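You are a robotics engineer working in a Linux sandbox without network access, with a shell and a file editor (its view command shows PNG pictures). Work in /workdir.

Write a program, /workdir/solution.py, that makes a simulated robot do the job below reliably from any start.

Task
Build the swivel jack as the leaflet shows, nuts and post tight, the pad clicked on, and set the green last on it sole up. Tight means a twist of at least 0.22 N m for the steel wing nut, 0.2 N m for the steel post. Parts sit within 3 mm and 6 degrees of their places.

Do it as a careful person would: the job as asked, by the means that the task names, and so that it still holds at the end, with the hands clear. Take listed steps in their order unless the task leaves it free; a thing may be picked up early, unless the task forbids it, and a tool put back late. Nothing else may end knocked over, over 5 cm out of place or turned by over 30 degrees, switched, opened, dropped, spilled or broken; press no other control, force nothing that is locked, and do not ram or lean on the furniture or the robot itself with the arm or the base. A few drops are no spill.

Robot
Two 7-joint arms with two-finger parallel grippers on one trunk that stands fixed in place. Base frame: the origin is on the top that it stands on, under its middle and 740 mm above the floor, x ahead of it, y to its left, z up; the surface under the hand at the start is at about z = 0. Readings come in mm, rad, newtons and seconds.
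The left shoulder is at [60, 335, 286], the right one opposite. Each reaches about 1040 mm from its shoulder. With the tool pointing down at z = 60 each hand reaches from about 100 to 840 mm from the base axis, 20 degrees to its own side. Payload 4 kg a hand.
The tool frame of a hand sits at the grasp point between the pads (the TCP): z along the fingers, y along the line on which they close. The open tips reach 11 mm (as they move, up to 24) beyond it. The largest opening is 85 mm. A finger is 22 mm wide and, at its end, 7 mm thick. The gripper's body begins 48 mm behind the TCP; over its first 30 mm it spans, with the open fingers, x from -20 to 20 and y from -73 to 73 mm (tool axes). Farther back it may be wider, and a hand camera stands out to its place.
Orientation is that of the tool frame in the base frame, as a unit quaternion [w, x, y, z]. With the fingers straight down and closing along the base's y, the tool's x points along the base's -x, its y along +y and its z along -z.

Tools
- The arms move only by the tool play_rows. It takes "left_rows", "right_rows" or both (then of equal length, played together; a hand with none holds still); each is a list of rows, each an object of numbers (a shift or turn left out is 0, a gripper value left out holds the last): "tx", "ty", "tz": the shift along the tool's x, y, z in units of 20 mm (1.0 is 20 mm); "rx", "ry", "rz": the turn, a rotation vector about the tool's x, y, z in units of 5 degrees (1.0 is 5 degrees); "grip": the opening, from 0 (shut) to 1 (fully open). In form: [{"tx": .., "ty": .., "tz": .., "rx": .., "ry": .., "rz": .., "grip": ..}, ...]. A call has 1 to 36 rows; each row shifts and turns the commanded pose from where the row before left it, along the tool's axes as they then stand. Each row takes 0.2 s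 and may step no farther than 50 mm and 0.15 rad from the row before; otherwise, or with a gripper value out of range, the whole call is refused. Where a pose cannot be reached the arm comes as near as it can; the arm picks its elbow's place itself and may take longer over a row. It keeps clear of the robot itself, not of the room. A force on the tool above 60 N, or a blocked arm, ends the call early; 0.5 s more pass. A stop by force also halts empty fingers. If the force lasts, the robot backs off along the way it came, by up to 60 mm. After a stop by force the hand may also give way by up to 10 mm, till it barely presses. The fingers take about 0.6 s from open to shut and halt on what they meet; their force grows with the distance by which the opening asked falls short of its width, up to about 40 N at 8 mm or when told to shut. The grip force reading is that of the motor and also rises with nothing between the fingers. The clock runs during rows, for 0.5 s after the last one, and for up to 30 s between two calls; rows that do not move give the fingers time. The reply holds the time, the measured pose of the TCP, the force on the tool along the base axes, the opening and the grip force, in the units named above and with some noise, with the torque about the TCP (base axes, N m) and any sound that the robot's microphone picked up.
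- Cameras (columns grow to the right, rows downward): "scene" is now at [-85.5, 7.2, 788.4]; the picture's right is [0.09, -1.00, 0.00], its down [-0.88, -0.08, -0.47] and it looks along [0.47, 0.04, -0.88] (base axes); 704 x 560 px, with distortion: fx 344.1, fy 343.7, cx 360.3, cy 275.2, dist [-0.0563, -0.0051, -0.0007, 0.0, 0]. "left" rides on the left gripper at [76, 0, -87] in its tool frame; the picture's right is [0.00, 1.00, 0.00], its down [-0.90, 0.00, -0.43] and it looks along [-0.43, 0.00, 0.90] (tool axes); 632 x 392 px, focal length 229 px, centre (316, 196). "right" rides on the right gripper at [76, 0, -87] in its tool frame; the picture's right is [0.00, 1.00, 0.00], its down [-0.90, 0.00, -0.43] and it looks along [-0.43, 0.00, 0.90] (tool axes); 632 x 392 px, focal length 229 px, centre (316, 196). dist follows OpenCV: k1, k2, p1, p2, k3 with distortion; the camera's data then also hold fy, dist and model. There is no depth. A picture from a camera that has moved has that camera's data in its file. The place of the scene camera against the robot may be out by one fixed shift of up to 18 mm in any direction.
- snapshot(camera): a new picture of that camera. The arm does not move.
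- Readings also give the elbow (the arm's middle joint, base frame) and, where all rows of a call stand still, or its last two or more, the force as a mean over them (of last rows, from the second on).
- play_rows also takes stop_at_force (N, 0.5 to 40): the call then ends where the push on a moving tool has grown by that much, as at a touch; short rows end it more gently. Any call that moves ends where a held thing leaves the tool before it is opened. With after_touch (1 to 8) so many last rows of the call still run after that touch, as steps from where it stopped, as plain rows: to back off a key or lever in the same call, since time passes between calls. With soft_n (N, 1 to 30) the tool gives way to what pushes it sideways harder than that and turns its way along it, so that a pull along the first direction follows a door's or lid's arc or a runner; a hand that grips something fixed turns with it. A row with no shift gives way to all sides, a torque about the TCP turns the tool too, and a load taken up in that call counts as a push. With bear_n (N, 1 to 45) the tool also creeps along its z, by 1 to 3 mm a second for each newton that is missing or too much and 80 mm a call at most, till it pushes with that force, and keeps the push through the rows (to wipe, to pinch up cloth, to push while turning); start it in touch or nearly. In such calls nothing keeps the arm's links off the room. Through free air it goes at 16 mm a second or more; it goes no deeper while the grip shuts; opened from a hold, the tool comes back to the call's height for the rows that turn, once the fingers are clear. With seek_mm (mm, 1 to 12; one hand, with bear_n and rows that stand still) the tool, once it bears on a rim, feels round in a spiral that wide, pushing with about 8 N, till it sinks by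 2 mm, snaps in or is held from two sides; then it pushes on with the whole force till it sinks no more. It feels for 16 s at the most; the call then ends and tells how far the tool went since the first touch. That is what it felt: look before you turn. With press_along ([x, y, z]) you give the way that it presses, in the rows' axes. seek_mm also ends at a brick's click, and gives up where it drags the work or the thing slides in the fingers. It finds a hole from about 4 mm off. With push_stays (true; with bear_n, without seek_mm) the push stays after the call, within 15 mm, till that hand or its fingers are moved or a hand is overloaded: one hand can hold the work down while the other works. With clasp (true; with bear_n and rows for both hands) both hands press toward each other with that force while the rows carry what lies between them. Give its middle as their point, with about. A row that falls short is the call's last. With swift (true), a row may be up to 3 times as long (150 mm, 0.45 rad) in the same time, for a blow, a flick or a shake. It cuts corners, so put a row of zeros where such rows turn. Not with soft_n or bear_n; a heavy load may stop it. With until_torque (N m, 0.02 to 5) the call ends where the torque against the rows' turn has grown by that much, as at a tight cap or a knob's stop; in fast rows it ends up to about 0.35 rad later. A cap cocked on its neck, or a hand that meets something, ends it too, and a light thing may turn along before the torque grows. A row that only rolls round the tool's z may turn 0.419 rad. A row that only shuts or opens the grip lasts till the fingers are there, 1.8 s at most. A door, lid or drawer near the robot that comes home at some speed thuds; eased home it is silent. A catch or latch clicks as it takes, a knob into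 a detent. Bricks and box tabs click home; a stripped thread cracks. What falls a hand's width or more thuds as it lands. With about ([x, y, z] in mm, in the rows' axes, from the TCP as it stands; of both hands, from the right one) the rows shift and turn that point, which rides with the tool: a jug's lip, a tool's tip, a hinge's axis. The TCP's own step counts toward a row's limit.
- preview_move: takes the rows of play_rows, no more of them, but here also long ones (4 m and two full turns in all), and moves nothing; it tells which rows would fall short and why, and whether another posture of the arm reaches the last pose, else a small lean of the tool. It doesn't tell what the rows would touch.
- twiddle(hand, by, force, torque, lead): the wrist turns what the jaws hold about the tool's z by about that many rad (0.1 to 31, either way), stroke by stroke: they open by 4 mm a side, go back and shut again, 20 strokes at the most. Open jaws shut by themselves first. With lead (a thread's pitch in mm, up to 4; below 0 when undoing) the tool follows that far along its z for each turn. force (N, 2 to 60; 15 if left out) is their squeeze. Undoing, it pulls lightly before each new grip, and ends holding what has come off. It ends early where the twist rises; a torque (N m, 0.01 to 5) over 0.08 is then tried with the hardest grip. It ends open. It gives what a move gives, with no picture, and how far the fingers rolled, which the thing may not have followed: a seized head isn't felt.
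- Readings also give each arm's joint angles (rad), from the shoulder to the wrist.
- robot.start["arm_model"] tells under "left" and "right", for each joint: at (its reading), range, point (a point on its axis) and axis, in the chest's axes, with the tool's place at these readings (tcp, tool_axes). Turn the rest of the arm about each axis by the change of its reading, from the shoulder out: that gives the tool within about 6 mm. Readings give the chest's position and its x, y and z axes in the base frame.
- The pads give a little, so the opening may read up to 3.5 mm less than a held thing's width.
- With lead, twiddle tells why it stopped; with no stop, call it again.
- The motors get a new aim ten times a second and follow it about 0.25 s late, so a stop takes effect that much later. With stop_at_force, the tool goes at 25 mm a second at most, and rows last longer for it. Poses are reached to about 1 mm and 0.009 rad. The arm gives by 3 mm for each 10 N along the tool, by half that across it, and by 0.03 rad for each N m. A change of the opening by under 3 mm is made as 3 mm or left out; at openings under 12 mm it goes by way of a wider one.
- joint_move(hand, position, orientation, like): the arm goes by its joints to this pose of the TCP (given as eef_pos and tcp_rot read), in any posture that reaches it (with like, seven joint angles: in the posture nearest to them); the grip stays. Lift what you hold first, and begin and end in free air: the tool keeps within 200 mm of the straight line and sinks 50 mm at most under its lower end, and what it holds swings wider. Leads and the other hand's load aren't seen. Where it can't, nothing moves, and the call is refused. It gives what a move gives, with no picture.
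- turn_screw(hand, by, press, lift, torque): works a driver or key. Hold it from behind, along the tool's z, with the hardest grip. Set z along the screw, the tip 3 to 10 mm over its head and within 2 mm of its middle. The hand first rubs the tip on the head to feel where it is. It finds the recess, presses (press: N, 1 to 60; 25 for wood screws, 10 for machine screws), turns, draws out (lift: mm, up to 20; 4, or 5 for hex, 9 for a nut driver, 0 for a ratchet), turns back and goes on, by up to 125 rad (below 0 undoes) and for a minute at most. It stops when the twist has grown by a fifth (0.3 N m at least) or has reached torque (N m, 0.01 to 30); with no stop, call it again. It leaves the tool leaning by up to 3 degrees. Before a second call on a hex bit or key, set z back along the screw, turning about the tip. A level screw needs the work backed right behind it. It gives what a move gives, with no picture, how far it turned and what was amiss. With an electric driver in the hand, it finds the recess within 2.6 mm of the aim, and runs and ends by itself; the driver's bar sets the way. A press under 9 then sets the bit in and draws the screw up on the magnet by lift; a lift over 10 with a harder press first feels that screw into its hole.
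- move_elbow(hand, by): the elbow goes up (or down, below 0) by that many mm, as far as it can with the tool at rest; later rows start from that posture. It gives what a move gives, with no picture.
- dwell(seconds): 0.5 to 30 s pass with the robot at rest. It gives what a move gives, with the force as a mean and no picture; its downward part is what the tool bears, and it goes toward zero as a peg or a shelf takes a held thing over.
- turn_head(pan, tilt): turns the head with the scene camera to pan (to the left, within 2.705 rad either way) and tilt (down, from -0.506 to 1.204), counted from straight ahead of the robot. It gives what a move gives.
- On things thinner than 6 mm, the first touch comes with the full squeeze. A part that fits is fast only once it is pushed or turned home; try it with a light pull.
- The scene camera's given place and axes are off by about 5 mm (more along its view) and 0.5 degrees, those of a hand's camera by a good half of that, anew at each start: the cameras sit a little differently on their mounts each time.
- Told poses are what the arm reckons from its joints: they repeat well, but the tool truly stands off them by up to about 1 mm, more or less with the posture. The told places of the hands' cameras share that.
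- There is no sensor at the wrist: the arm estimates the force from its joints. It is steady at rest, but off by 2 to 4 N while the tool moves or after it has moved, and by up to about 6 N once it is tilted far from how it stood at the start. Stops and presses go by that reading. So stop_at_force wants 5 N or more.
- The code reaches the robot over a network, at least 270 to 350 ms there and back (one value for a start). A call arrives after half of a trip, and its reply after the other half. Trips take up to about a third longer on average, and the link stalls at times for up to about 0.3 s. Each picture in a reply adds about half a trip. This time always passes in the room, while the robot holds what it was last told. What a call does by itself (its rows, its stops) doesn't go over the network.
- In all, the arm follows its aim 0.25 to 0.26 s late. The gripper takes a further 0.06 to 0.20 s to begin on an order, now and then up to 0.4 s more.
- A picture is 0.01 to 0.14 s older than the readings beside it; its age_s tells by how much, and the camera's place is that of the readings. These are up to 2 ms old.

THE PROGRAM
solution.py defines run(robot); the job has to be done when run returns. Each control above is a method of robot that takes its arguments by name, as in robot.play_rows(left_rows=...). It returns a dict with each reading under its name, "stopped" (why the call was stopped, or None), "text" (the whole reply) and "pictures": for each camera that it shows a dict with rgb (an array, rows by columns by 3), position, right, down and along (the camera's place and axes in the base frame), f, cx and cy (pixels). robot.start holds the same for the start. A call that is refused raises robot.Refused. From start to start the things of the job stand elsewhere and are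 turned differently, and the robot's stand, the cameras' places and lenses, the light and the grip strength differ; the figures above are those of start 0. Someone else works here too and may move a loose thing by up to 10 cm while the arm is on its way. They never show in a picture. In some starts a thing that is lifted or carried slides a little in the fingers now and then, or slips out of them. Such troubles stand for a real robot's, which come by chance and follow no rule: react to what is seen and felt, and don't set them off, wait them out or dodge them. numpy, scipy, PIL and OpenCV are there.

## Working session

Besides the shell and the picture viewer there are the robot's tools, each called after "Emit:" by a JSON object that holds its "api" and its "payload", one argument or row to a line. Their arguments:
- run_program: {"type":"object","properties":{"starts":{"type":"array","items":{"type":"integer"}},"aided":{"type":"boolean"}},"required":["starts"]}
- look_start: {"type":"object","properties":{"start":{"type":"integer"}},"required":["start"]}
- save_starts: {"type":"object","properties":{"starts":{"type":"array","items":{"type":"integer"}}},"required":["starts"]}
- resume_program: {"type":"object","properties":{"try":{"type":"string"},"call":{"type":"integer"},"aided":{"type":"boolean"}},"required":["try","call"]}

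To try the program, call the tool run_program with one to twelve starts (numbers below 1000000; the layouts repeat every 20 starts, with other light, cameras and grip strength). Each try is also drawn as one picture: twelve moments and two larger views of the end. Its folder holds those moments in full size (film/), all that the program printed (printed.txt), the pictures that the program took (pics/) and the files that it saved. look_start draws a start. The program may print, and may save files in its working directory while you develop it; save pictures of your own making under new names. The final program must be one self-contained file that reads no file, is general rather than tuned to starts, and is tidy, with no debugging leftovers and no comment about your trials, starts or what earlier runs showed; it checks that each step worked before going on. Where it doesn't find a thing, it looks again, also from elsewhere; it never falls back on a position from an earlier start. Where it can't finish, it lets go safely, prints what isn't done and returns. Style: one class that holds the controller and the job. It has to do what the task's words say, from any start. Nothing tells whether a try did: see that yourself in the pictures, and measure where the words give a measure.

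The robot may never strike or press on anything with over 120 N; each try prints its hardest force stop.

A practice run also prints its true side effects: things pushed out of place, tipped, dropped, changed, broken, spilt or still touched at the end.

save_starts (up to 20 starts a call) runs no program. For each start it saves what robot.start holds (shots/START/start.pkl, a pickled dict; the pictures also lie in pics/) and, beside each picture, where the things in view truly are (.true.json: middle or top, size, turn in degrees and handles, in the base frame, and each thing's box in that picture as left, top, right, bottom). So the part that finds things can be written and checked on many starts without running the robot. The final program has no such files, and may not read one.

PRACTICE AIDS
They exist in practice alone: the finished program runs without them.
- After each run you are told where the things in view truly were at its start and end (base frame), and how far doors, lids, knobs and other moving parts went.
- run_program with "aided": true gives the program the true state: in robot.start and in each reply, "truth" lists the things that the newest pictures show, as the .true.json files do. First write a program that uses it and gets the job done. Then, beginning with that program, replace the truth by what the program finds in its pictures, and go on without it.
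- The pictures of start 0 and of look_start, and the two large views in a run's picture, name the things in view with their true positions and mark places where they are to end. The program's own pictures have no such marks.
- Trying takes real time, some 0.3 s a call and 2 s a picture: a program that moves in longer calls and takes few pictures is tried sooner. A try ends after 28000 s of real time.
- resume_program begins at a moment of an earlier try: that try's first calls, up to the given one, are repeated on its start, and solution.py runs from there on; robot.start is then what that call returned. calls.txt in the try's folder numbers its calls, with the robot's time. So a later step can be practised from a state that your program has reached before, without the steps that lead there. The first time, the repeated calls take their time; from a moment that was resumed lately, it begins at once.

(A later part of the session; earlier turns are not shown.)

```bash
cd /workdir; cat src/g_class.py
```

```text
class JackBuilder:
    """The controller for both arms, and the job. A step that cannot be done raises RuntimeError."""

    def __init__(self, robot):
        self.robot, self.reading = robot, robot.start
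        self.mount = {camera: np.eye(4) for camera in (*HANDS, "scene")}
        self.wood = {}
        self.fixtures = [(TRUNK, np.eye(4))]
        self.bed, self.things = None, []
        self.held = dict.fromkeys(HANDS)
        self.aimed = {hand: self.tool(hand) for hand in HANDS}
        self.shunned, self.empty, self.snapped = [], [], False

    # ------------------------------------------------------------ readings and moves

    def tool(self, hand):
        turn = Rotation.from_quat(np.roll(self.reading[hand + "_tcp_rot"], -1))
        return pose(self.reading[hand + "_eef_pos"], turn.as_matrix())

    def width(self, hand):
        return self.reading[hand + "_gripper_width"]

    def force(self, hand):
        return np.array(self.reading[hand + "_wrist_force"])

    def call(self, control, **arguments):
        """Runs a control of the robot; returns why it was stopped or refused, if it was."""
        try:
            self.reading = getattr(self.robot, control)(**arguments)
        except self.robot.Refused as refusal:
            return f"refused: {refusal}"
        if "hand" in arguments:
            self.aimed[arguments["hand"]] = self.tool(arguments["hand"])
        self.snapped |= "snap" in str(self.reading.get("heard"))
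        return self.reading["stopped"]

    def follow(self, hand, way, opening=None, **options):
        """Moves the tool through the poses and keeps track of the commanded one, on which rows build."""
        for first in range(0, len(way), 36):
            leg = [self.aimed[hand], *way[first:first + 36]]
            rows = rows_through(leg)
            if opening is not None:
                rows[0]["grip"] = float(np.clip(opening / FULLY_OPEN, 0, 1))
            stopped = self.call("play_rows", **{hand + "_rows": rows}, **options)
            stopped = stopped or "out of reach" in self.reading["text"] and "out of reach"
            now = self.tool(hand)
            if stopped and "on the row's line" in stopped:
                self.aimed[hand] = min((T for A, B in zip(leg, leg[1:]) for T in between(A, B, 0.2, 0.5)),
                                       key=lambda T: sum(gap(T, now)))
            elif "bear_n" in options and not stopped:
                drawn = now if "seek_mm" in options else leg[-1]
                self.aimed[hand] = shifted(drawn, ((now - drawn)[2, 3] - GIVE * self.force(hand)[2]) * UP)
            elif stopped or max(gap(leg[-1], now)) > 25:
                self.aimed[hand] = now
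            else:
                free = not options and max(gap(leg[0], leg[-1])) > 8
                self.aimed[hand] = part_way(leg[-1], now, 0.4 * free)
            if stopped:
                if "left the tool" in stopped:
                    self.holding(hand)
                return stopped
        return None

    def glide(self, hand, goal, step=20.0, **options):
        return self.follow(hand, between(self.aimed[hand], goal, step), **options)

    def rise(self, hand, by, step=20.0):
        return self.glide(hand, shifted(self.aimed[hand], by * UP), step)

    def set_opening(self, hand, width):
        self.follow(hand, [self.aimed[hand]], width)

    def obstacles(self, *but):
        return self.fixtures + [(thing.shape, thing.T) for thing in self.things
                                if thing.hand is None and not any(thing is other for other in but)]

    def room(self, hand, T, enough):
        """The clearance of the hand, with what it holds, if it stood at T."""
        others, thing, other = self.obstacles(), self.held[hand], partner(hand)
        others.append((hand_shape(self.width(other)), self.tool(other)))
        if self.held[other]:
            others.append((self.held[other].shape, self.tool(other) @ self.held[other].in_hand))
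        least = clearance(hand_shape(self.width(hand)), T, others, enough)
        return min(least, clearance(thing.shape, T @ thing.in_hand, others, enough)) if thing else least

    def routes(self, hand, goal):
        """Clear ways to the goal, the lowest first."""
        start, heavy = self.aimed[hand], self.held[hand] and self.held[hand].shape.radius > 100
        at_ends = min(self.room(hand, T, 30) for T in (start, goal))
        at_ends = min(at_ends - 1, 0.7 * at_ends)
        heights = 0, *max(start[2, 3], goal[2, 3]) + np.array([0, 35, 70, 120, 180, 250])
        for erect, height, detour in product((True, False), heights, (0, 130)):
            way = course(hand, start, goal, height, detour, (25.0, 5.0) if heavy else (45.0, 8.0), erect)
            if all(strain_at(hand, T) < np.inf and self.room(hand, T, 21) >= min(20, at_ends + min(
                    np.linalg.norm((T - end)[:2, 3]) for end in (start, goal)) / 8) for T in way[1:]):
                yield way

    def in_reach(self, hand, way):
        """Whether the arm, from its present posture, follows the whole way."""
        stride = -(-len(way) // 36)
        rows = rows_through([*way[:-1:stride], way[-1]])
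        try:
            return "every row is in reach" in self.robot.preview_move(**{hand + "_rows": rows})["text"]
        except self.robot.Refused:
            return False

    def go(self, hand, goal, then=(), opening=None):
        for way in islice(self.routes(hand, goal), 3):
            if self.in_reach(hand, [*way, goal, *then]):
                return not self.follow(hand, way[1:] or way, opening) and max(gap(self.tool(hand), goal)) < 5
        return False

    def travel(self, hand, goal, then=(), opening=None):
        """Goes through free air to the goal, in a posture that also reaches the poses `then`."""
        self.untwist(hand, 2.3)
        self.raise_elbow(hand)
        return (self.go(hand, goal, then, opening) or self.unroll(hand) and self.go(hand, goal, then, opening)
                or self.untwist(hand, 1.4) and self.go(hand, goal, then, opening))

    def unroll(self, hand):
        """Turns a wrist that is near the end of its roll back toward the middle."""
        roll = self.reading[hand + "_joint angles"][6] * (1 if hand == "left" else -1)
        way = rolled(self.aimed[hand], -75 * np.sign(roll), 15)
        return abs(roll) > 2.2 and all(self.room(hand, T, 11) > 10 for T in way) and not self.follow(hand, way)

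    def raise_elbow(self, hand, beyond=80):
        """Lifts an elbow that has swung far to the side."""
        way = unit(wrist_of(self.tool(hand)) - SHOULDERS[hand])
        elbow = self.reading[hand + "_elbow"] - SHOULDERS[hand]
        out = elbow - elbow @ way * way
        sunk = np.linalg.norm(out) * np.hypot(*way[:2]) - out[2]
        if sunk > beyond:
            self.call("move_elbow", hand=hand, by=float(sunk))

    def untwist(self, hand, beyond):
        """Brings an arm whose shoulder or wrist is wound up beyond that angle back into its plain posture.

        The joints are moved where the upper arm is nearly upright and the wrist nearly straight.
        """
        joints = self.reading[hand + "_joint angles"]
        if max(abs(joints[0]), abs(joints[2]), abs(joints[4]) + 0.7 * (joints[5] < 0)) < beyond:
            return False
        T = parked(hand, 550, 330, -42)
        joints, strain = postures(hand, T)
        return any(self.go(hand, S) for S in (T, *(parked(hand, aside=aside) for aside in (48, 20, -5)))) and not self.call(
            "joint_move", hand=hand, position=T[:3, 3].tolist(), like=joints[strain.argmin()].tolist(),
            orientation=np.roll(Rotation.from_matrix(T[:3, :3]).as_quat(), 1).tolist())

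    def park(self, hand):
        if gap(self.tool(hand), parked(hand))[0] > 30 and self.travel(hand, parked(hand)):
            if self.untwist(hand, 1.8):
                self.go(hand, parked(hand))
            self.raise_elbow(hand, 10)

    def make_way(self, hand):
        self.park(partner(hand))

    # ------------------------------------------------------------ looking

    def view_of(self, camera, picture):
        rgb, centre = np.ascontiguousarray(picture["rgb"]), np.array([picture["cx"], picture["cy"]]) - 0.5
        axes = np.column_stack([picture["right"], picture["down"], picture["along"]])
        told = pose(picture["position"], Rotation.from_matrix(axes).as_matrix())
        if "dist" in picture:
            lens = np.array([[picture["f"], 0, centre[0]], [0, picture["f"], centre[1]], [0, 0, 1]])
            rgb = cv2.undistort(rgb, lens, np.array(picture["dist"], float))
        view = Record(told=told, T=told @ self.mount[camera], f=picture["f"], centre=centre, chroma=chroma(rgb),
                      tones=cv2.GaussianBlur(np.sqrt(rgb.astype(np.float32) / 255), (0, 0), 0.6))
        fingers = np.zeros(rgb.shape[:2], np.uint8)
        if camera in HANDS:
            paint(fingers, hand_shape(self.width(camera)).in_view, self.tool(camera), view, value=1)
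        view.free = cv2.dilate(fingers, np.ones((5, 5), np.uint8)) == 0
        view.plates = view.bare = np.zeros_like(view.free)
        if camera not in self.wood:
            self.wood[camera] = wood_tint(view)
        view.colours = colours_of(view.chroma - self.wood[camera])
        return view

    def look(self, camera):
        return self.view_of(camera, self.robot.snapshot(camera=camera)["pictures"][camera])

    def look_at(self, hand, point, yaws=None, distance=270.0, leans=(-20, 0, -35, 15)):
        """A view of the point from one of these sides, or None if the hand gets to none."""
        now = yaw_between(pointing_down(0), self.tool(hand))
        options = []
        for (i, yaw), (k, lean) in product(enumerate(yaws or now + np.array([0, 30, -30, 60, -60, 100, -100, 180])),
                                           enumerate(leans)):
            T = viewing(point, yaw, lean, distance)
            options.append((strain_at(hand, T) + 0.3 * i + 0.3 * k + 9 * (abs(winding(hand, T)) > 155), T))
        options = [T for cost, T in sorted(options, key=lambda option: option[0])
                   if cost < np.inf and self.room(hand, T, 25) >= 25]
        for T in options[:3]:
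            if self.travel(hand, T, opening=None if self.held[hand] else FULLY_OPEN):
                return self.look(hand)
        return None

    def pinpoint(self, hand, shape, T, view, others):
        """The shape's pose near T in this view, and the camera's own share in it.

        That share turns with the hand, so a second view after a quarter turn tells it from the true place.
        """
        start, first, slack = self.aimed[hand], self.tool(hand), (2, 2, 0.01, 0.01, 0.01, 0.01)
        T = fit(shape, T, [view], slack, (4, 3, 2, 2), others())
        sides = [twisted(start, 0, turn * UP, T[:3, 3]) for turn in (90, -90)]
        if not any(self.go(hand, side) for side in sorted(sides, key=lambda side: abs(winding(hand, side)))):
            return T, np.zeros(3)
        second = fit(shape, T, [self.look(hand)], slack, (4, 3, 2, 2), others())
        turn = spin(yaw_between(first, self.tool(hand)))[:2, :2]
        share = np.r_[np.linalg.solve(np.eye(2) - turn, (T - second)[:2, 3]), 0]
        self.go(hand, start)
        return T, share * (np.linalg.norm(share) < 3.5)

    def floor_under(self, points, margin=0.0, sunk=False):
        """The height of the bench, the board or whatever else bears at each point."""
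        level = np.zeros(len(points))
        plates = [(thing.shape, thing.T) for thing in self.built() if thing.name in PLATES]
        for shape, T in plates + self.fixtures[1:3 if sunk else 4]:
            piece = shape.solids[0]
            local = apply(inverse(T), points) * (1, 1, 0) + piece.corners.mean(0) * UP
            level = np.maximum(level, (distance_to(piece, local) < margin) * (T[2, 3] + piece.corners[:, 2].max()))
        return level

    def settled(self, shape, T):
        """T lowered or raised until the shape rests on what is under it."""
        points = apply(T, shape.skin)
        in_holder = shape is KINDS["brass pin"] and tilt_of(T) < 10
        return shifted(T, (self.floor_under(points, -1.0, in_holder) - points[:, 2]).max() * UP)

    def likeness(self, shape, T, views, others):
        """How well colour and edges in the views speak for the shape at T, from 0 to 1."""
        colour = [colour_match(shape, T, view, evidence_of(view, shape.colour, others), 1)[0] for view in views]
        return np.mean(colour) * edge_support(shape, T, views, others) if views else 0.0

    def showing(self, shape, T, views, others, count=3):
        """The nearest of the views that show most of the shape."""
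        points = apply(T, shape.skin[::7])
        scored = [(np.linalg.norm(view.T[:3, 3] - T[:3, 3]) / share ** 2, view) for view in views
                  for share in [unhidden(view, points, others).mean()] if share > 0.45]
        return [view for _, view in sorted(scored, key=lambda pair: pair[0])[:count]]

    def measure(self, shape, T, views, others, thorough=False):
        """The likeness and the pose of a loose part near T: flat on its floor, or else leaning."""
        flat, others = T, in_the_way(shape, T, views, others)
        for reaches in ((6, 4), (3, 2, 2)):
            flat = self.settled(shape, self.levelled(shape, flat))
            flat = fit(shape, flat, views, (9, 9, 0.1, 0.1, 0.1, 20), reaches, others)
        erect = abs(flat[2, 2]) if shape.reversible else flat[2, 2]
        usual = any(abs(erect - pose(turn=rest)[2, 2]) < 0.1 for rest in shape.usual_rests)
        found = [((1.1 if usual else 0.9) * self.likeness(shape, flat, views, others), flat)]
        if len(views) > 1 or shape.radius > 50:
            starts = [T]
            if thorough:
                starts += [self.settled(shape, twisted(flat, 0, spin(way)[:3, 0] * lean * 25 / max(25, shape.radius / 2),
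                                                       apply(flat, shape.middle)))
                           for way in range(0, 360, 90) for lean in (28, 58)]
            for start in starts:
                leaning = fit(shape, start, views, (9, 9, 6, 20, 20, 20), (7, 5, 4, 3, 2, 2), others)
                resting = self.settled(shape, leaning)
                if gap(resting, leaning)[0] < 3.5 and gap(self.levelled(shape, leaning), leaning)[1] > 4:
                    found.append((self.likeness(shape, leaning, views, others), resting))
        return max(found, key=lambda pair: pair[0])

    @staticmethod
    def levelled(shape, T):
        """T tipped into the nearest way in which the shape rests on a flat floor."""
        ups = [T[:3, :3] @ pose(turn=rest)[2, :3] for rest in shape.rests]
        if not shape.period:
            across = unit(UP - T[2, 2] * T[:3, 2])
            ups = [pose(turn=rest)[2, 2] * T[:3, 2] + abs(pose(turn=rest)[2, 0]) * across for rest in shape.rests]
        elif shape.period == 180:
            ups += [T[:3, :3] @ (pose(turn=rest)[2, :3] * (-1, -1, 1)) for rest in shape.rests]
        return twisted(T, 0, tip_over(max(ups, key=lambda up: up[2]), UP), apply(T, shape.middle))

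    def guesses(self, shape, view, evidence, pixel):
        """The likeliest poses of the shape over a patch of its colour, for each way in which it may rest."""
        best = []
        for rest in shape.rests:
            span, found = shape.period if rest in (UPRIGHT, UPSIDE_DOWN) else 180 if shape.reversible else 360, []
            for yaw in range(0, max(span, 1), 20 if shape.radius < 40 else 10):
                T = spin(yaw) @ pose(turn=rest)
                for _ in range(2):
                    centre = apply(T, shape.body)
                    T = self.settled(shape, shifted(T, on_level(view, pixel, centre[2]) - centre))
                centre = apply(T, shape.body)
                at, depth = project(view, centre)
                score, shift = colour_match(shape, T, view, evidence, int(min(shape.radius, 30) * view.f / depth))
                found.append((score, shifted(T, on_level(view, at + shift, centre[2]) - centre)))
            found.sort(key=lambda pair: -pair[0])
            best += [(score - 0.1 * k, T) for k, (score, T) in enumerate(found[:2]) if score > 0.3]
        return [T for score, T in best if score > max(score for score, _ in best) - 0.2]

    def candidates(self, names, views, others):
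        """Likely poses of parts of one colour, best first, as (likeness in one view, name, pose)."""
        patches, tried, found = [], [], []
        for view in views:
            evidence = evidence_of(view, KINDS[names[0]].colour, others)
            for pixel, area in blobs(view, evidence):
                at = on_level(view, pixel, 20)
                if 50 < area < 30000 and (np.abs(at[:2] - (300, 110)) < (360, 640)).all():
                    patches.append((np.linalg.norm(at - view.T[:3, 3]) / area ** 0.25, at, area, pixel, view, evidence))
        for _, at, area, pixel, view, evidence in sorted(patches, key=lambda patch: patch[0]):
            if sum(np.linalg.norm(at - earlier) < 25 for earlier in tried) < 2:
                tried.append(at)
                for name in dict.fromkeys(names):
                    shape = KINDS[name]
                    for T in self.guesses(shape, view, evidence, pixel) if 0.1 < area / shape.radius ** 2 < 7 else ():
                        T = fit(shape, T, [view], (9, 9, 0.1, 0.1, 0.1, 20), (5, 3, 2))
                        score = colour_match(shape, T, view, evidence, 1)[0] * edge_support(shape, T, [view], others)
                        found.append((score, name, T))
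        return sorted(found, key=lambda entry: -entry[0])

    def doubt(self, at, colour):
        """Shadows on the bed and the print on the board's tag look like steel; nor is a spot trusted that was felt empty."""
        local = apply(inverse(self.bed.T), at)[:2]
        deceptive = (np.abs(local) < (125, 70)).all() or (np.abs(local - TAG) < (62, 16)).all()
        return 0.1 * (colour == GREY and deceptive) + 0.06 * sum(np.linalg.norm(at - spot) < 25 for spot in self.empty)

    def spot(self, names, views, strictness=1.0):
        """Adds the named parts to the known things wherever the views show them."""
        for colour in (GREEN, TEAL, RED, GOLD, GREY):
            wanted, others, patches = [name for name in names if KINDS[name].colour == colour], self.obstacles(), []
            for score, name, T in self.candidates(wanted, views, others) if wanted else ():
                shape, at = KINDS[name], apply(T, KINDS[name].middle)
                rivals = [patch for patch in patches if np.linalg.norm(patch.at - at) < 20 + shape.radius / 3]
                seen = self.showing(shape, T, views, others) if score > shape.least / 3 else []
                if seen and len(rivals) < 3 and not any(patch.score > max(0.4, 1.5 * score) for patch in rivals):
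                    score, T = self.measure(shape, T, seen, others)
                    patches.append(Record(name=name, shape=shape, T=T, at=at, views=seen, score=score))
            for patch in sorted(patches, key=lambda patch: -patch.score):
                taken = any(distance_to(piece, apply(inverse(thing.T), patch.at)) < 5 for thing in self.things
                            if thing.hand is None and not thing.built for piece in thing.shape.solids)
                if patch.name in wanted and patch.score > patch.shape.least / 3 and not taken:
                    if patch.score < 0.35:
                        patch.score, patch.T = self.measure(patch.shape, patch.T, patch.views, others, True)
                    if patch.score > strictness * patch.shape.least + self.doubt(patch.at, colour):
                        wanted.remove(patch.name)
                        self.things = [thing for thing in self.things if thing.name != patch.name or thing.score]
                        self.things.append(Record(**vars(patch), hand=None, built=False))

    def built(self):
        return [thing for thing in self.things if thing.built]

    def missing(self):
        known = [thing.name for thing in self.things if thing.score]
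        return [name for name in KINDS for _ in range(1 + (name in PAIRS) - known.count(name))]

    def find_bed(self, view):
        """The bed's pose from the patch of its size and colour, or None."""
        evidence, found = evidence_of(view, GREY, ()), [(0.12, None)]
        for pixel, area in blobs(view, evidence):
            if 15000 < area < 70000:
                turns = [shifted(spin(yaw), on_level(view, pixel, BED_LEVEL + 10) - 10 * UP) for yaw in range(0, 180, 10)]
                T = max(turns, key=lambda T: colour_match(BED, T, view, evidence)[0])
                for end in (0, 180):
                    T = fit(BED, T @ spin(end), [view], (30, 30, 0.1, 0.1, 0.1, 10), (12, 8, 5, 3, 2))
                    label = project(view, apply(T, [(x, -58, 10) for x in range(50, 112, 4)]))[0]
                    shine = cv2.remap(view.tones, *label.T[:, None].astype(np.float32), cv2.INTER_LINEAR).mean()
                    found.append((self.likeness(BED, T, [view], ()) + 0.2 * (shine - 0.7), T))
        return max(found, key=lambda pair: pair[0])[1]

    def set_out(self, T):
        """Lays out the bed and what stands around it."""
        self.bed = Record(name="bed", shape=BED, T=T, score=1.0, hand=None, built=True)
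        self.things = [self.bed]
        board = pose(T[:3, 3] + (BOARD_TOP - BED_LEVEL) * UP, (0, 0, heading(T[:3, 0])))
        self.fixtures = [(TRUNK, np.eye(4))] + [(shape, board) for shape in (BOARD, RACK, HOLDER, LEAFLET, FLANNEL)]
```

```bash
cd /workdir; sed -n 1,330p src/i_put.py
```

```text
    def descend(self, hand, goal, opening):
        """Comes straight down to the goal with the fingers at that opening, unless they meet something."""
        start = self.aimed[hand]
        above, near = drawn_up(goal, start[2, 3] - goal[2, 3] - 5), drawn_up(goal, 40)
        way = between(start, above, 5, 4) + between(above, near, 5) + between(near, goal, 5)
        self.follow(hand, way, opening, stop_at_force=9)

    def press_wings(self, hand, nut):
        """Tips a wing nut from its hub, on which it would roll over in the grip, onto both of its wings."""
        T = self.aliases(nut)[0]
        outward = unit(T[:3, 2] * (1, 1, 0))
        spot = apply(T, (0, 1.8, 17)) + 11 * outward + finger_tip(22) * UP
        ends = [shifted(pointing_down(heading(outward) + turn), spot) for turn in (0, 180)]
        for end in sorted(ends, key=lambda end: abs(winding(hand, end))):
            over, near, touch = (shifted(end, z * UP - 4 * outward) for z in (45, 14, 5))
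            if self.fits_at(hand, end, 22, self.obstacles(nut)) and self.travel(hand, over, [end], 22):
                self.follow(hand, between(self.aimed[hand], near, 5) + between(near, touch, 2) + between(touch, end, 2),
                            stop_at_force=9)
                self.rise(hand, 40, 10)
                nut.T, nut.views = T, []
                return True
        return False

    def take(self, thing, plan):
        """Grips the thing as planned, looks how it sits in the fingers and lifts it. False if they do not find it."""
        hand = plan.hand
        self.descend(hand, plan.at, plan.opening)
        if self.height_over(hand, plan.at) < 3:
            slip = apply(inverse(self.tool(hand)), plan.at[:3, 3]) * (1, 0, 1)
            self.set_opening(hand, 0)
            if -5 < self.width(hand) - plan.width < 3:
                view, tool, planned = self.look(hand), self.tool(hand), shifted(inverse(plan.grip), slip)
                seen = inverse(tool) @ fit(thing.shape, tool @ planned, [view], (1.5, 1, 0.3, 0.2, 1, 0.3),
                                           (6, 4, 3, 2, 2), axes=tool[:3, :3])
                if plan.pinpointed and (np.array(gap(seen, planned)) < (2.5, 4)).all():
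                    seen = shifted(planned, (0, (seen - planned)[1, 3], 0))
                thing.grip = plan.grip
                self.note_held(hand, thing, seen, view)
                self.lift(hand, 40)
                return self.holding(hand)
            self.set_opening(hand, plan.opening)
        self.shun(hand, plan.at)
        self.rise(hand, 60)
        return False

    def note_held(self, hand, thing, in_hand, view):
        thing.hand, thing.in_hand, thing.width, self.held[hand] = hand, in_hand, self.width(hand), thing
        thing.seems = self.seeming(hand, in_hand, view, (5, 4, 3, 2, 2))[1]

    def gripping(self, hand):
        return self.held[hand] is not None and abs(self.width(hand) - self.held[hand].width) < 4

    def holding(self, hand):
        """Whether the hand still holds its thing as it took it. One that has fallen is forgotten, to be found anew."""
        thing = self.held[hand]
        if thing and not self.gripping(hand):
            self.set_opening(hand, 0)
            if self.width(hand) < 2:
                thing.T, thing.hand, self.held[hand] = self.tool(hand) @ thing.in_hand, None, None
                self.forget(thing)
        return self.gripping(hand)

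    def carried(self):
        return [(thing.shape, self.tool(hand) @ thing.in_hand) for hand, thing in self.held.items() if thing]

    def seeming(self, hand, start, view, reaches):
        """The edge support and the pose in the hand that best fits the view, if the thing is free to slide."""
        shape, tool = self.held[hand].shape, self.tool(hand)
        T = fit(shape, tool @ start, [view], (5, 1, 5, 0.2, 8, 0.3), reaches, axes=tool[:3, :3])
        return edge_support(shape, T, [view]), inverse(tool) @ T

    def regard(self, hand, view):
        """Follows the held thing if the view shows that it has slid in the fingers since it was last seen."""
        thing = self.held[hand]
        support, seems = self.seeming(hand, thing.seems, view, (3, 2, 2))
        rival, elsewhere = self.seeming(hand, thing.seems, view, (14, 10, 7, 5, 4, 3, 2, 2))
        if rival > 0.05 + 1.2 * support:
            seems = elsewhere
        before, after = (apply(T, thing.shape.corners) for T in (thing.seems, seems))
        if np.linalg.norm(np.cross(unit(before - CAMERA), after - before), axis=1).mean() > 0.9:
            thing.in_hand, thing.seems = seems @ inverse(thing.seems) @ thing.in_hand, seems

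    def move_bed(self, T):
        self.bed.T = T
        for thing in self.things:
            if thing.built and thing is not self.bed:
                thing.T = T @ thing.on_bed

    def refit_bed(self, view):
        """Measures the bed again in a new view. False if it is not there."""
        others = self.obstacles(self.bed) + self.carried()
        level = pose((*self.bed.T[:2, 3], BED_LEVEL), (0, 0, heading(self.bed.T[:3, 0])))
        T = fit(BED, level, [view], (1.5, 1.5, 0.3, 0.01, 0.01, 0.3), (5, 3, 2, 2), others)
        if edge_support(BED, T, [view], others) < 0.3:
            far = fit(BED, level, [view], (15, 15, 0.3, 0.01, 0.01, 10), (24, 18, 12, 8, 5, 3, 2, 2), others)
            T = max((T, far), key=lambda T: edge_support(BED, T, [view], others) - 0.06 * (T is far))
        self.move_bed(T)
        return edge_support(BED, T, [view], others) > 0.2

    def refit(self, view, thing):
        """Measures a built part again where it sits on the bed. The swivel arm may have swung round."""
        if thing is self.bed:
            return
        shape, others, T = thing.shape, self.in_front_of(thing), self.bed.T @ thing.on_bed
        if thing.name == "swivel arm" and edge_support(shape, T, [view], others) < 0.2:
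            T = T @ spin(max(range(-60, 61), key=lambda turn: edge_support(shape, T @ spin(turn), [view], others)
                             - 0.08 * bool(turn)))
        thing.T = fit(shape, T, [view], (0.4, 0.4, 0.02, 0.01, 0.01, 0.5), (3, 2, 2), others)
        thing.on_bed = inverse(self.bed.T) @ thing.T

    def in_front_of(self, thing):
        return self.carried() + (self.obstacles(thing) if self.knows(thing) else [])

    def find_bed_again(self, hand):
        view = self.look_at(hand, self.bed.T[:3, 3], distance=330)
        T = self.find_bed(view) if view and not self.refit_bed(view) else None
        if T is not None:
            self.move_bed(T @ spin(180 * (gap(T, self.bed.T)[1] > 90)))

    def sight(self, hand, place, goal):
        """Measures the held thing and what it goes onto with the hand's own camera. False if the bed has moved off."""
        view, base = self.look(hand), place.on
        self.regard(hand, view)
        if not self.refit_bed(view):
            self.find_bed_again(hand)
            return False
        self.refit(view, base)
        if place.fine and slant_of(goal) < 15:
            forward = unit(self.tool(hand)[:3, 0] * (1, 1, 0))
            T, share = self.pinpoint(hand, base.shape, base.T, view, lambda: self.in_front_of(base))
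            base.T = shifted(T, -(share @ forward) * forward)
        return True

    def aim(self, hand, place, seat):
        """Looks at the held thing over its place. Returns the tool's pose that seats it, or None."""
        thing = self.held[hand]
        goal = seat @ inverse(thing.in_hand)
        over = self.hover(hand, goal, place.entry + 36)
        if not self.travel(hand, over, [goal, *rolled(goal, place.sweep, 60)]) or not self.holding(hand):
            return None
        if not place.on:
            return goal
        if not place.sight(hand, place, goal) or not self.holding(hand):
            return None
        exact = place.seats()[0]
        turn = yaw_between(exact, self.tool(hand) @ thing.in_hand)
        if place.keyed:
            turn = place.keyed * round(turn / place.keyed)
        return pose(exact[:3, 3], (spin(turn) @ exact)[:3, :3]) @ inverse(thing.in_hand)

    def lower(self, hand, goal, entry, end, force):
        """Lowers the held thing until the tool is `end` above the goal or meets something."""
        if not self.glide(hand, shifted(goal, (entry + 3) * UP), 12):
            off = 0.5 * (goal - self.tool(hand))[:3, 3] * (1, 1, 0)
            inside, last = (shifted(goal, off + z * UP) for z in (max(entry - 4, end), end))
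            self.follow(hand, between(self.aimed[hand], inside, 1.2) + between(inside, last, 5), stop_at_force=force)

    def height_over(self, hand, goal):
        return self.tool(hand)[2, 3] - goal[2, 3]

    def press(self, hand, force, **options):
        """Pushes straight down with that force."""
        return self.follow(hand, [self.aimed[hand]] * 3, bear_n=force,
                           press_along=(-self.aimed[hand][2, :3]).tolist(), **options)

    def slide_in(self, hand, place, goal):
        """Slides the held thing onto its shaft or into its hole, feeling for it if need be."""
        self.lower(hand, goal, place.entry, -0.7, 9)
        nearly = min(6, place.entry / 2)
        for width in (4, 6):
            if self.height_over(hand, goal) > nearly and self.holding(hand):
                self.rise(hand, 2)
                self.press(hand, 14, seek_mm=width)
        return self.height_over(hand, goal) < nearly and self.holding(hand)

    def start_in(self, hand, place, goal):
        """Starts the held thing in its hole or on its stud, from where it slides down by itself.

        Where it meets the rim it is lifted and tried a little aside, mostly along the camera's line of sight.
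        """
        axes, sunk = spin(heading(goal[:3, 1]))[:3, [1, 0]], place.entry - 5
        for aside in [(x, 0) for x in (0, 1.6, -1.6, 3.2, -3.2)] + [*product((0.8, -0.8), (1.4, -1.4)), (0, 0)]:
            spot = shifted(goal, axes @ aside)
            self.lower(hand, spot, place.entry, place.drop, 6)
            if not self.holding(hand):
                break
            if self.height_over(hand, spot) < sunk:
                return True
            sunk = max(sunk, self.height_over(hand, spot) - 2.5)
            self.rise(hand, place.entry + 6 - (self.aimed[hand] - spot)[2, 3])
        return False

    def set_down(self, hand, place, goal):
        self.lower(hand, goal, place.drop + 2, max(-0.5, place.drop - 2), 6)
        return self.holding(hand)

    def holds_fast(self, hand):
        """Whether the held thing withstands a light pull."""
        start = self.tool(hand)
        for _ in range(5):
            if self.force(hand)[2] > -7 and self.height_over(hand, start) < 3.5:
                self.rise(hand, 2)
        fast = self.force(hand)[2] <= -7 and self.holding(hand)
        self.rise(hand, GIVE * self.force(hand)[2] - self.height_over(hand, start))
        return fast

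    def twist(self, hand):
        """The torque that the fingers were holding, found by opening them."""
        before = self.reading[hand + "_moment"][2]
        self.set_opening(hand, self.held[hand].width + 8)
        return before - self.reading[hand + "_moment"][2]

    def stroke(self, hand):
        """How far the tool can roll on from here, if it is then to roll back by half a turn; 0 if not at all."""
        start = self.aimed[hand]
        return next((angle for angle in (180, 165, 195, 150, 210, 120, 90, 60) if self.in_reach(
            hand, [start, *rolled(start, angle, 45), *rolled(start @ spin(angle), -180, 45)])), 0)

    def regrip(self, hand, thread):
        """Opens, rolls back by half a turn and grips again. Returns how far the next stroke can go, if at all."""
        start = pose(thread.at, upright(self.aimed[hand])[:3, :3])
        if self.follow(hand, [self.aimed[hand], start, *rolled(start, -180)], self.held[hand].width + 8):
            return 0
        self.raise_elbow(hand, 130)
        if np.linalg.norm(self.tool(hand)[:3, 3] - thread.at) > 1.8:
            self.aimed[hand] = self.tool(hand)
            self.glide(hand, pose(thread.at, self.aimed[hand][:3, :3]))
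        self.set_opening(hand, 0)
        return self.stroke(hand)

    def wind(self, hand, thread, angle, step, **options):
        """Turns the gripped thing clockwise along its thread. Returns the part of the angle that is left."""
        first = self.tool(hand)
        self.follow(hand, rolled(self.aimed[hand], angle, step), **options)
        done = (90 - yaw_between(first, self.tool(hand))) % 360 - 90
        thread.depth -= LEAD * done / 360
        if done > 140:
            thread.at[:2] += 0.4 * ((first + self.tool(hand))[:2, 3] / 2 - thread.at[:2])
        return angle - done

    def screw_on(self, hand, place, goal):
        """Starts the held thing on its thread, unless it is on it already, and tightens it."""
        thing, angle = self.held[hand], place.sweep
        hold = thing.shape.holds[0]
        thing.grip = pose((hold.frame[2, 3] - hold.depth + finger_tip(hold.width)) * UP, thing.grip[:3, :3])
        thread = Record(at=(goal @ thing.in_hand)[:3, 3] + (thing.grip[2, 3] + place.drop) * UP, depth=0)
        if self.height_over(hand, goal) > place.entry + 10:
            self.lower(hand, goal, place.entry, 0, 7)
        else:
            angle = self.stroke(hand)
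            if self.holds_fast(hand):
                return self.tighten(hand, thread, angle)
        for _ in range(3):
            if not (angle and self.holding(hand) and self.height_over(hand, goal) < place.entry + 4):
                break
            turning = rolled(self.aimed[hand] @ thing.in_hand, -angle, 10)
            self.follow(hand, [T @ inverse(thing.in_hand) for T in turning], bear_n=5)
            thread.depth = self.height_over(hand, goal)
            if self.gripping(hand) and self.holds_fast(hand):
                return self.tighten(hand, thread, 0)
            angle = self.gripping(hand) and self.regrip(hand, thread)
        if self.held[hand] and not self.gripping(hand):
            self.let_go(hand, 50)
        return False

    def tighten(self, hand, thread, left):
        """Runs the thing down its thread in half turns, slowly at the end, until it withstands the twist."""
        for _ in range(24):
            left = left if left > 10 else self.regrip(hand, thread)
            if not left or not self.gripping(hand):
                break
            close = thread.depth < 3
            left = self.wind(hand, thread, left, 5 if close else 23, until_torque=0.4 if close else 0.7)
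            if self.gripping(hand) and (left > 10 or self.reading["stopped"]):
                left, thread.depth = left - 4 + self.wind(hand, thread, 4, 2), 0
                if self.twist(hand) > TIGHT:
                    return True
                self.set_opening(hand, 0)
            if not self.gripping(hand):
                break
        self.let_go(hand, 50)
        return False

    def click_on(self, pad, hand, T):
        """Presses the pad onto its peg with the shut fingertips, harder and harder until it is heard to snap."""
        top = pose(apply(T, (0, 0, 12 + finger_tip(0))), upright(self.aimed[hand])[:3, :3])
        if not self.snapped:
            self.set_opening(hand, 0)
            self.lower(hand, top, 6, -3, 7)
            for force in (15, 28, 45):
                if not self.snapped:
                    self.press(hand, force)
            if not self.snapped:
                self.rise(hand, -2.5, 1)
            self.follow(hand, between(self.aimed[hand], shifted(top, 50 * UP), 15))
            self.set_opening(hand, 50)
        return self.seated(pad, hand, T)

    def lock_arm(self, pin, hand, T):
        """Takes the index pin from above and swings the arm with it, until it sinks into the block's middle hole."""
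        arm = next(thing for thing in self.things if thing.name == "swivel arm")
        home = pose((SPINDLE, 0, 36))
        grips = [(hand, pose((INDEX - SPINDLE, 0, 42 + finger_tip(18))) @ pointing_down(yaw)) for hand in HANDS for yaw in (0, 180)]
        grips.sort(key=lambda pair: strain_at(pair[0], arm.T @ pair[1]) + overwound(pair[0], arm.T @ pair[1])
                   + 0.5 * (pair[0] != hand))
        pin.T = T
        for hand, grip in grips:
            self.make_way(hand)
            if not self.travel(hand, shifted(arm.T @ grip, 55 * UP), [shifted(arm.T @ grip, -16 * UP)], FULLY_OPEN):
                continue
            view = self.look(hand)
            self.refit_bed(view)
            self.refit(view, arm)
            swivel = yaw_between(self.bed.T, arm.T)
            arc = [self.bed.T @ home @ spin(turn) @ grip for turn in np.linspace(swivel, 0, 2 + int(abs(swivel) / 3))]
            goal = shifted(arc[-1], -16 * UP)
            self.follow(hand, between(self.aimed[hand], arc[0], 5), 45, stop_at_force=9)
            self.set_opening(hand, 0)
            if self.width(hand) > 10:
                self.follow(hand, arc[1:] + between(arc[-1], goal, 2), stop_at_force=9)
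                if self.height_over(hand, goal) > 8:
                    self.press(hand, 10, seek_mm=3)
                self.set_opening(hand, 30)
            self.rise(hand, 60)
            if self.seated(pin, hand, self.bed.T @ pose((INDEX, 0, 20))):
                arm.on_bed = home
                self.move_bed(self.bed.T)
                return True
        return False
```

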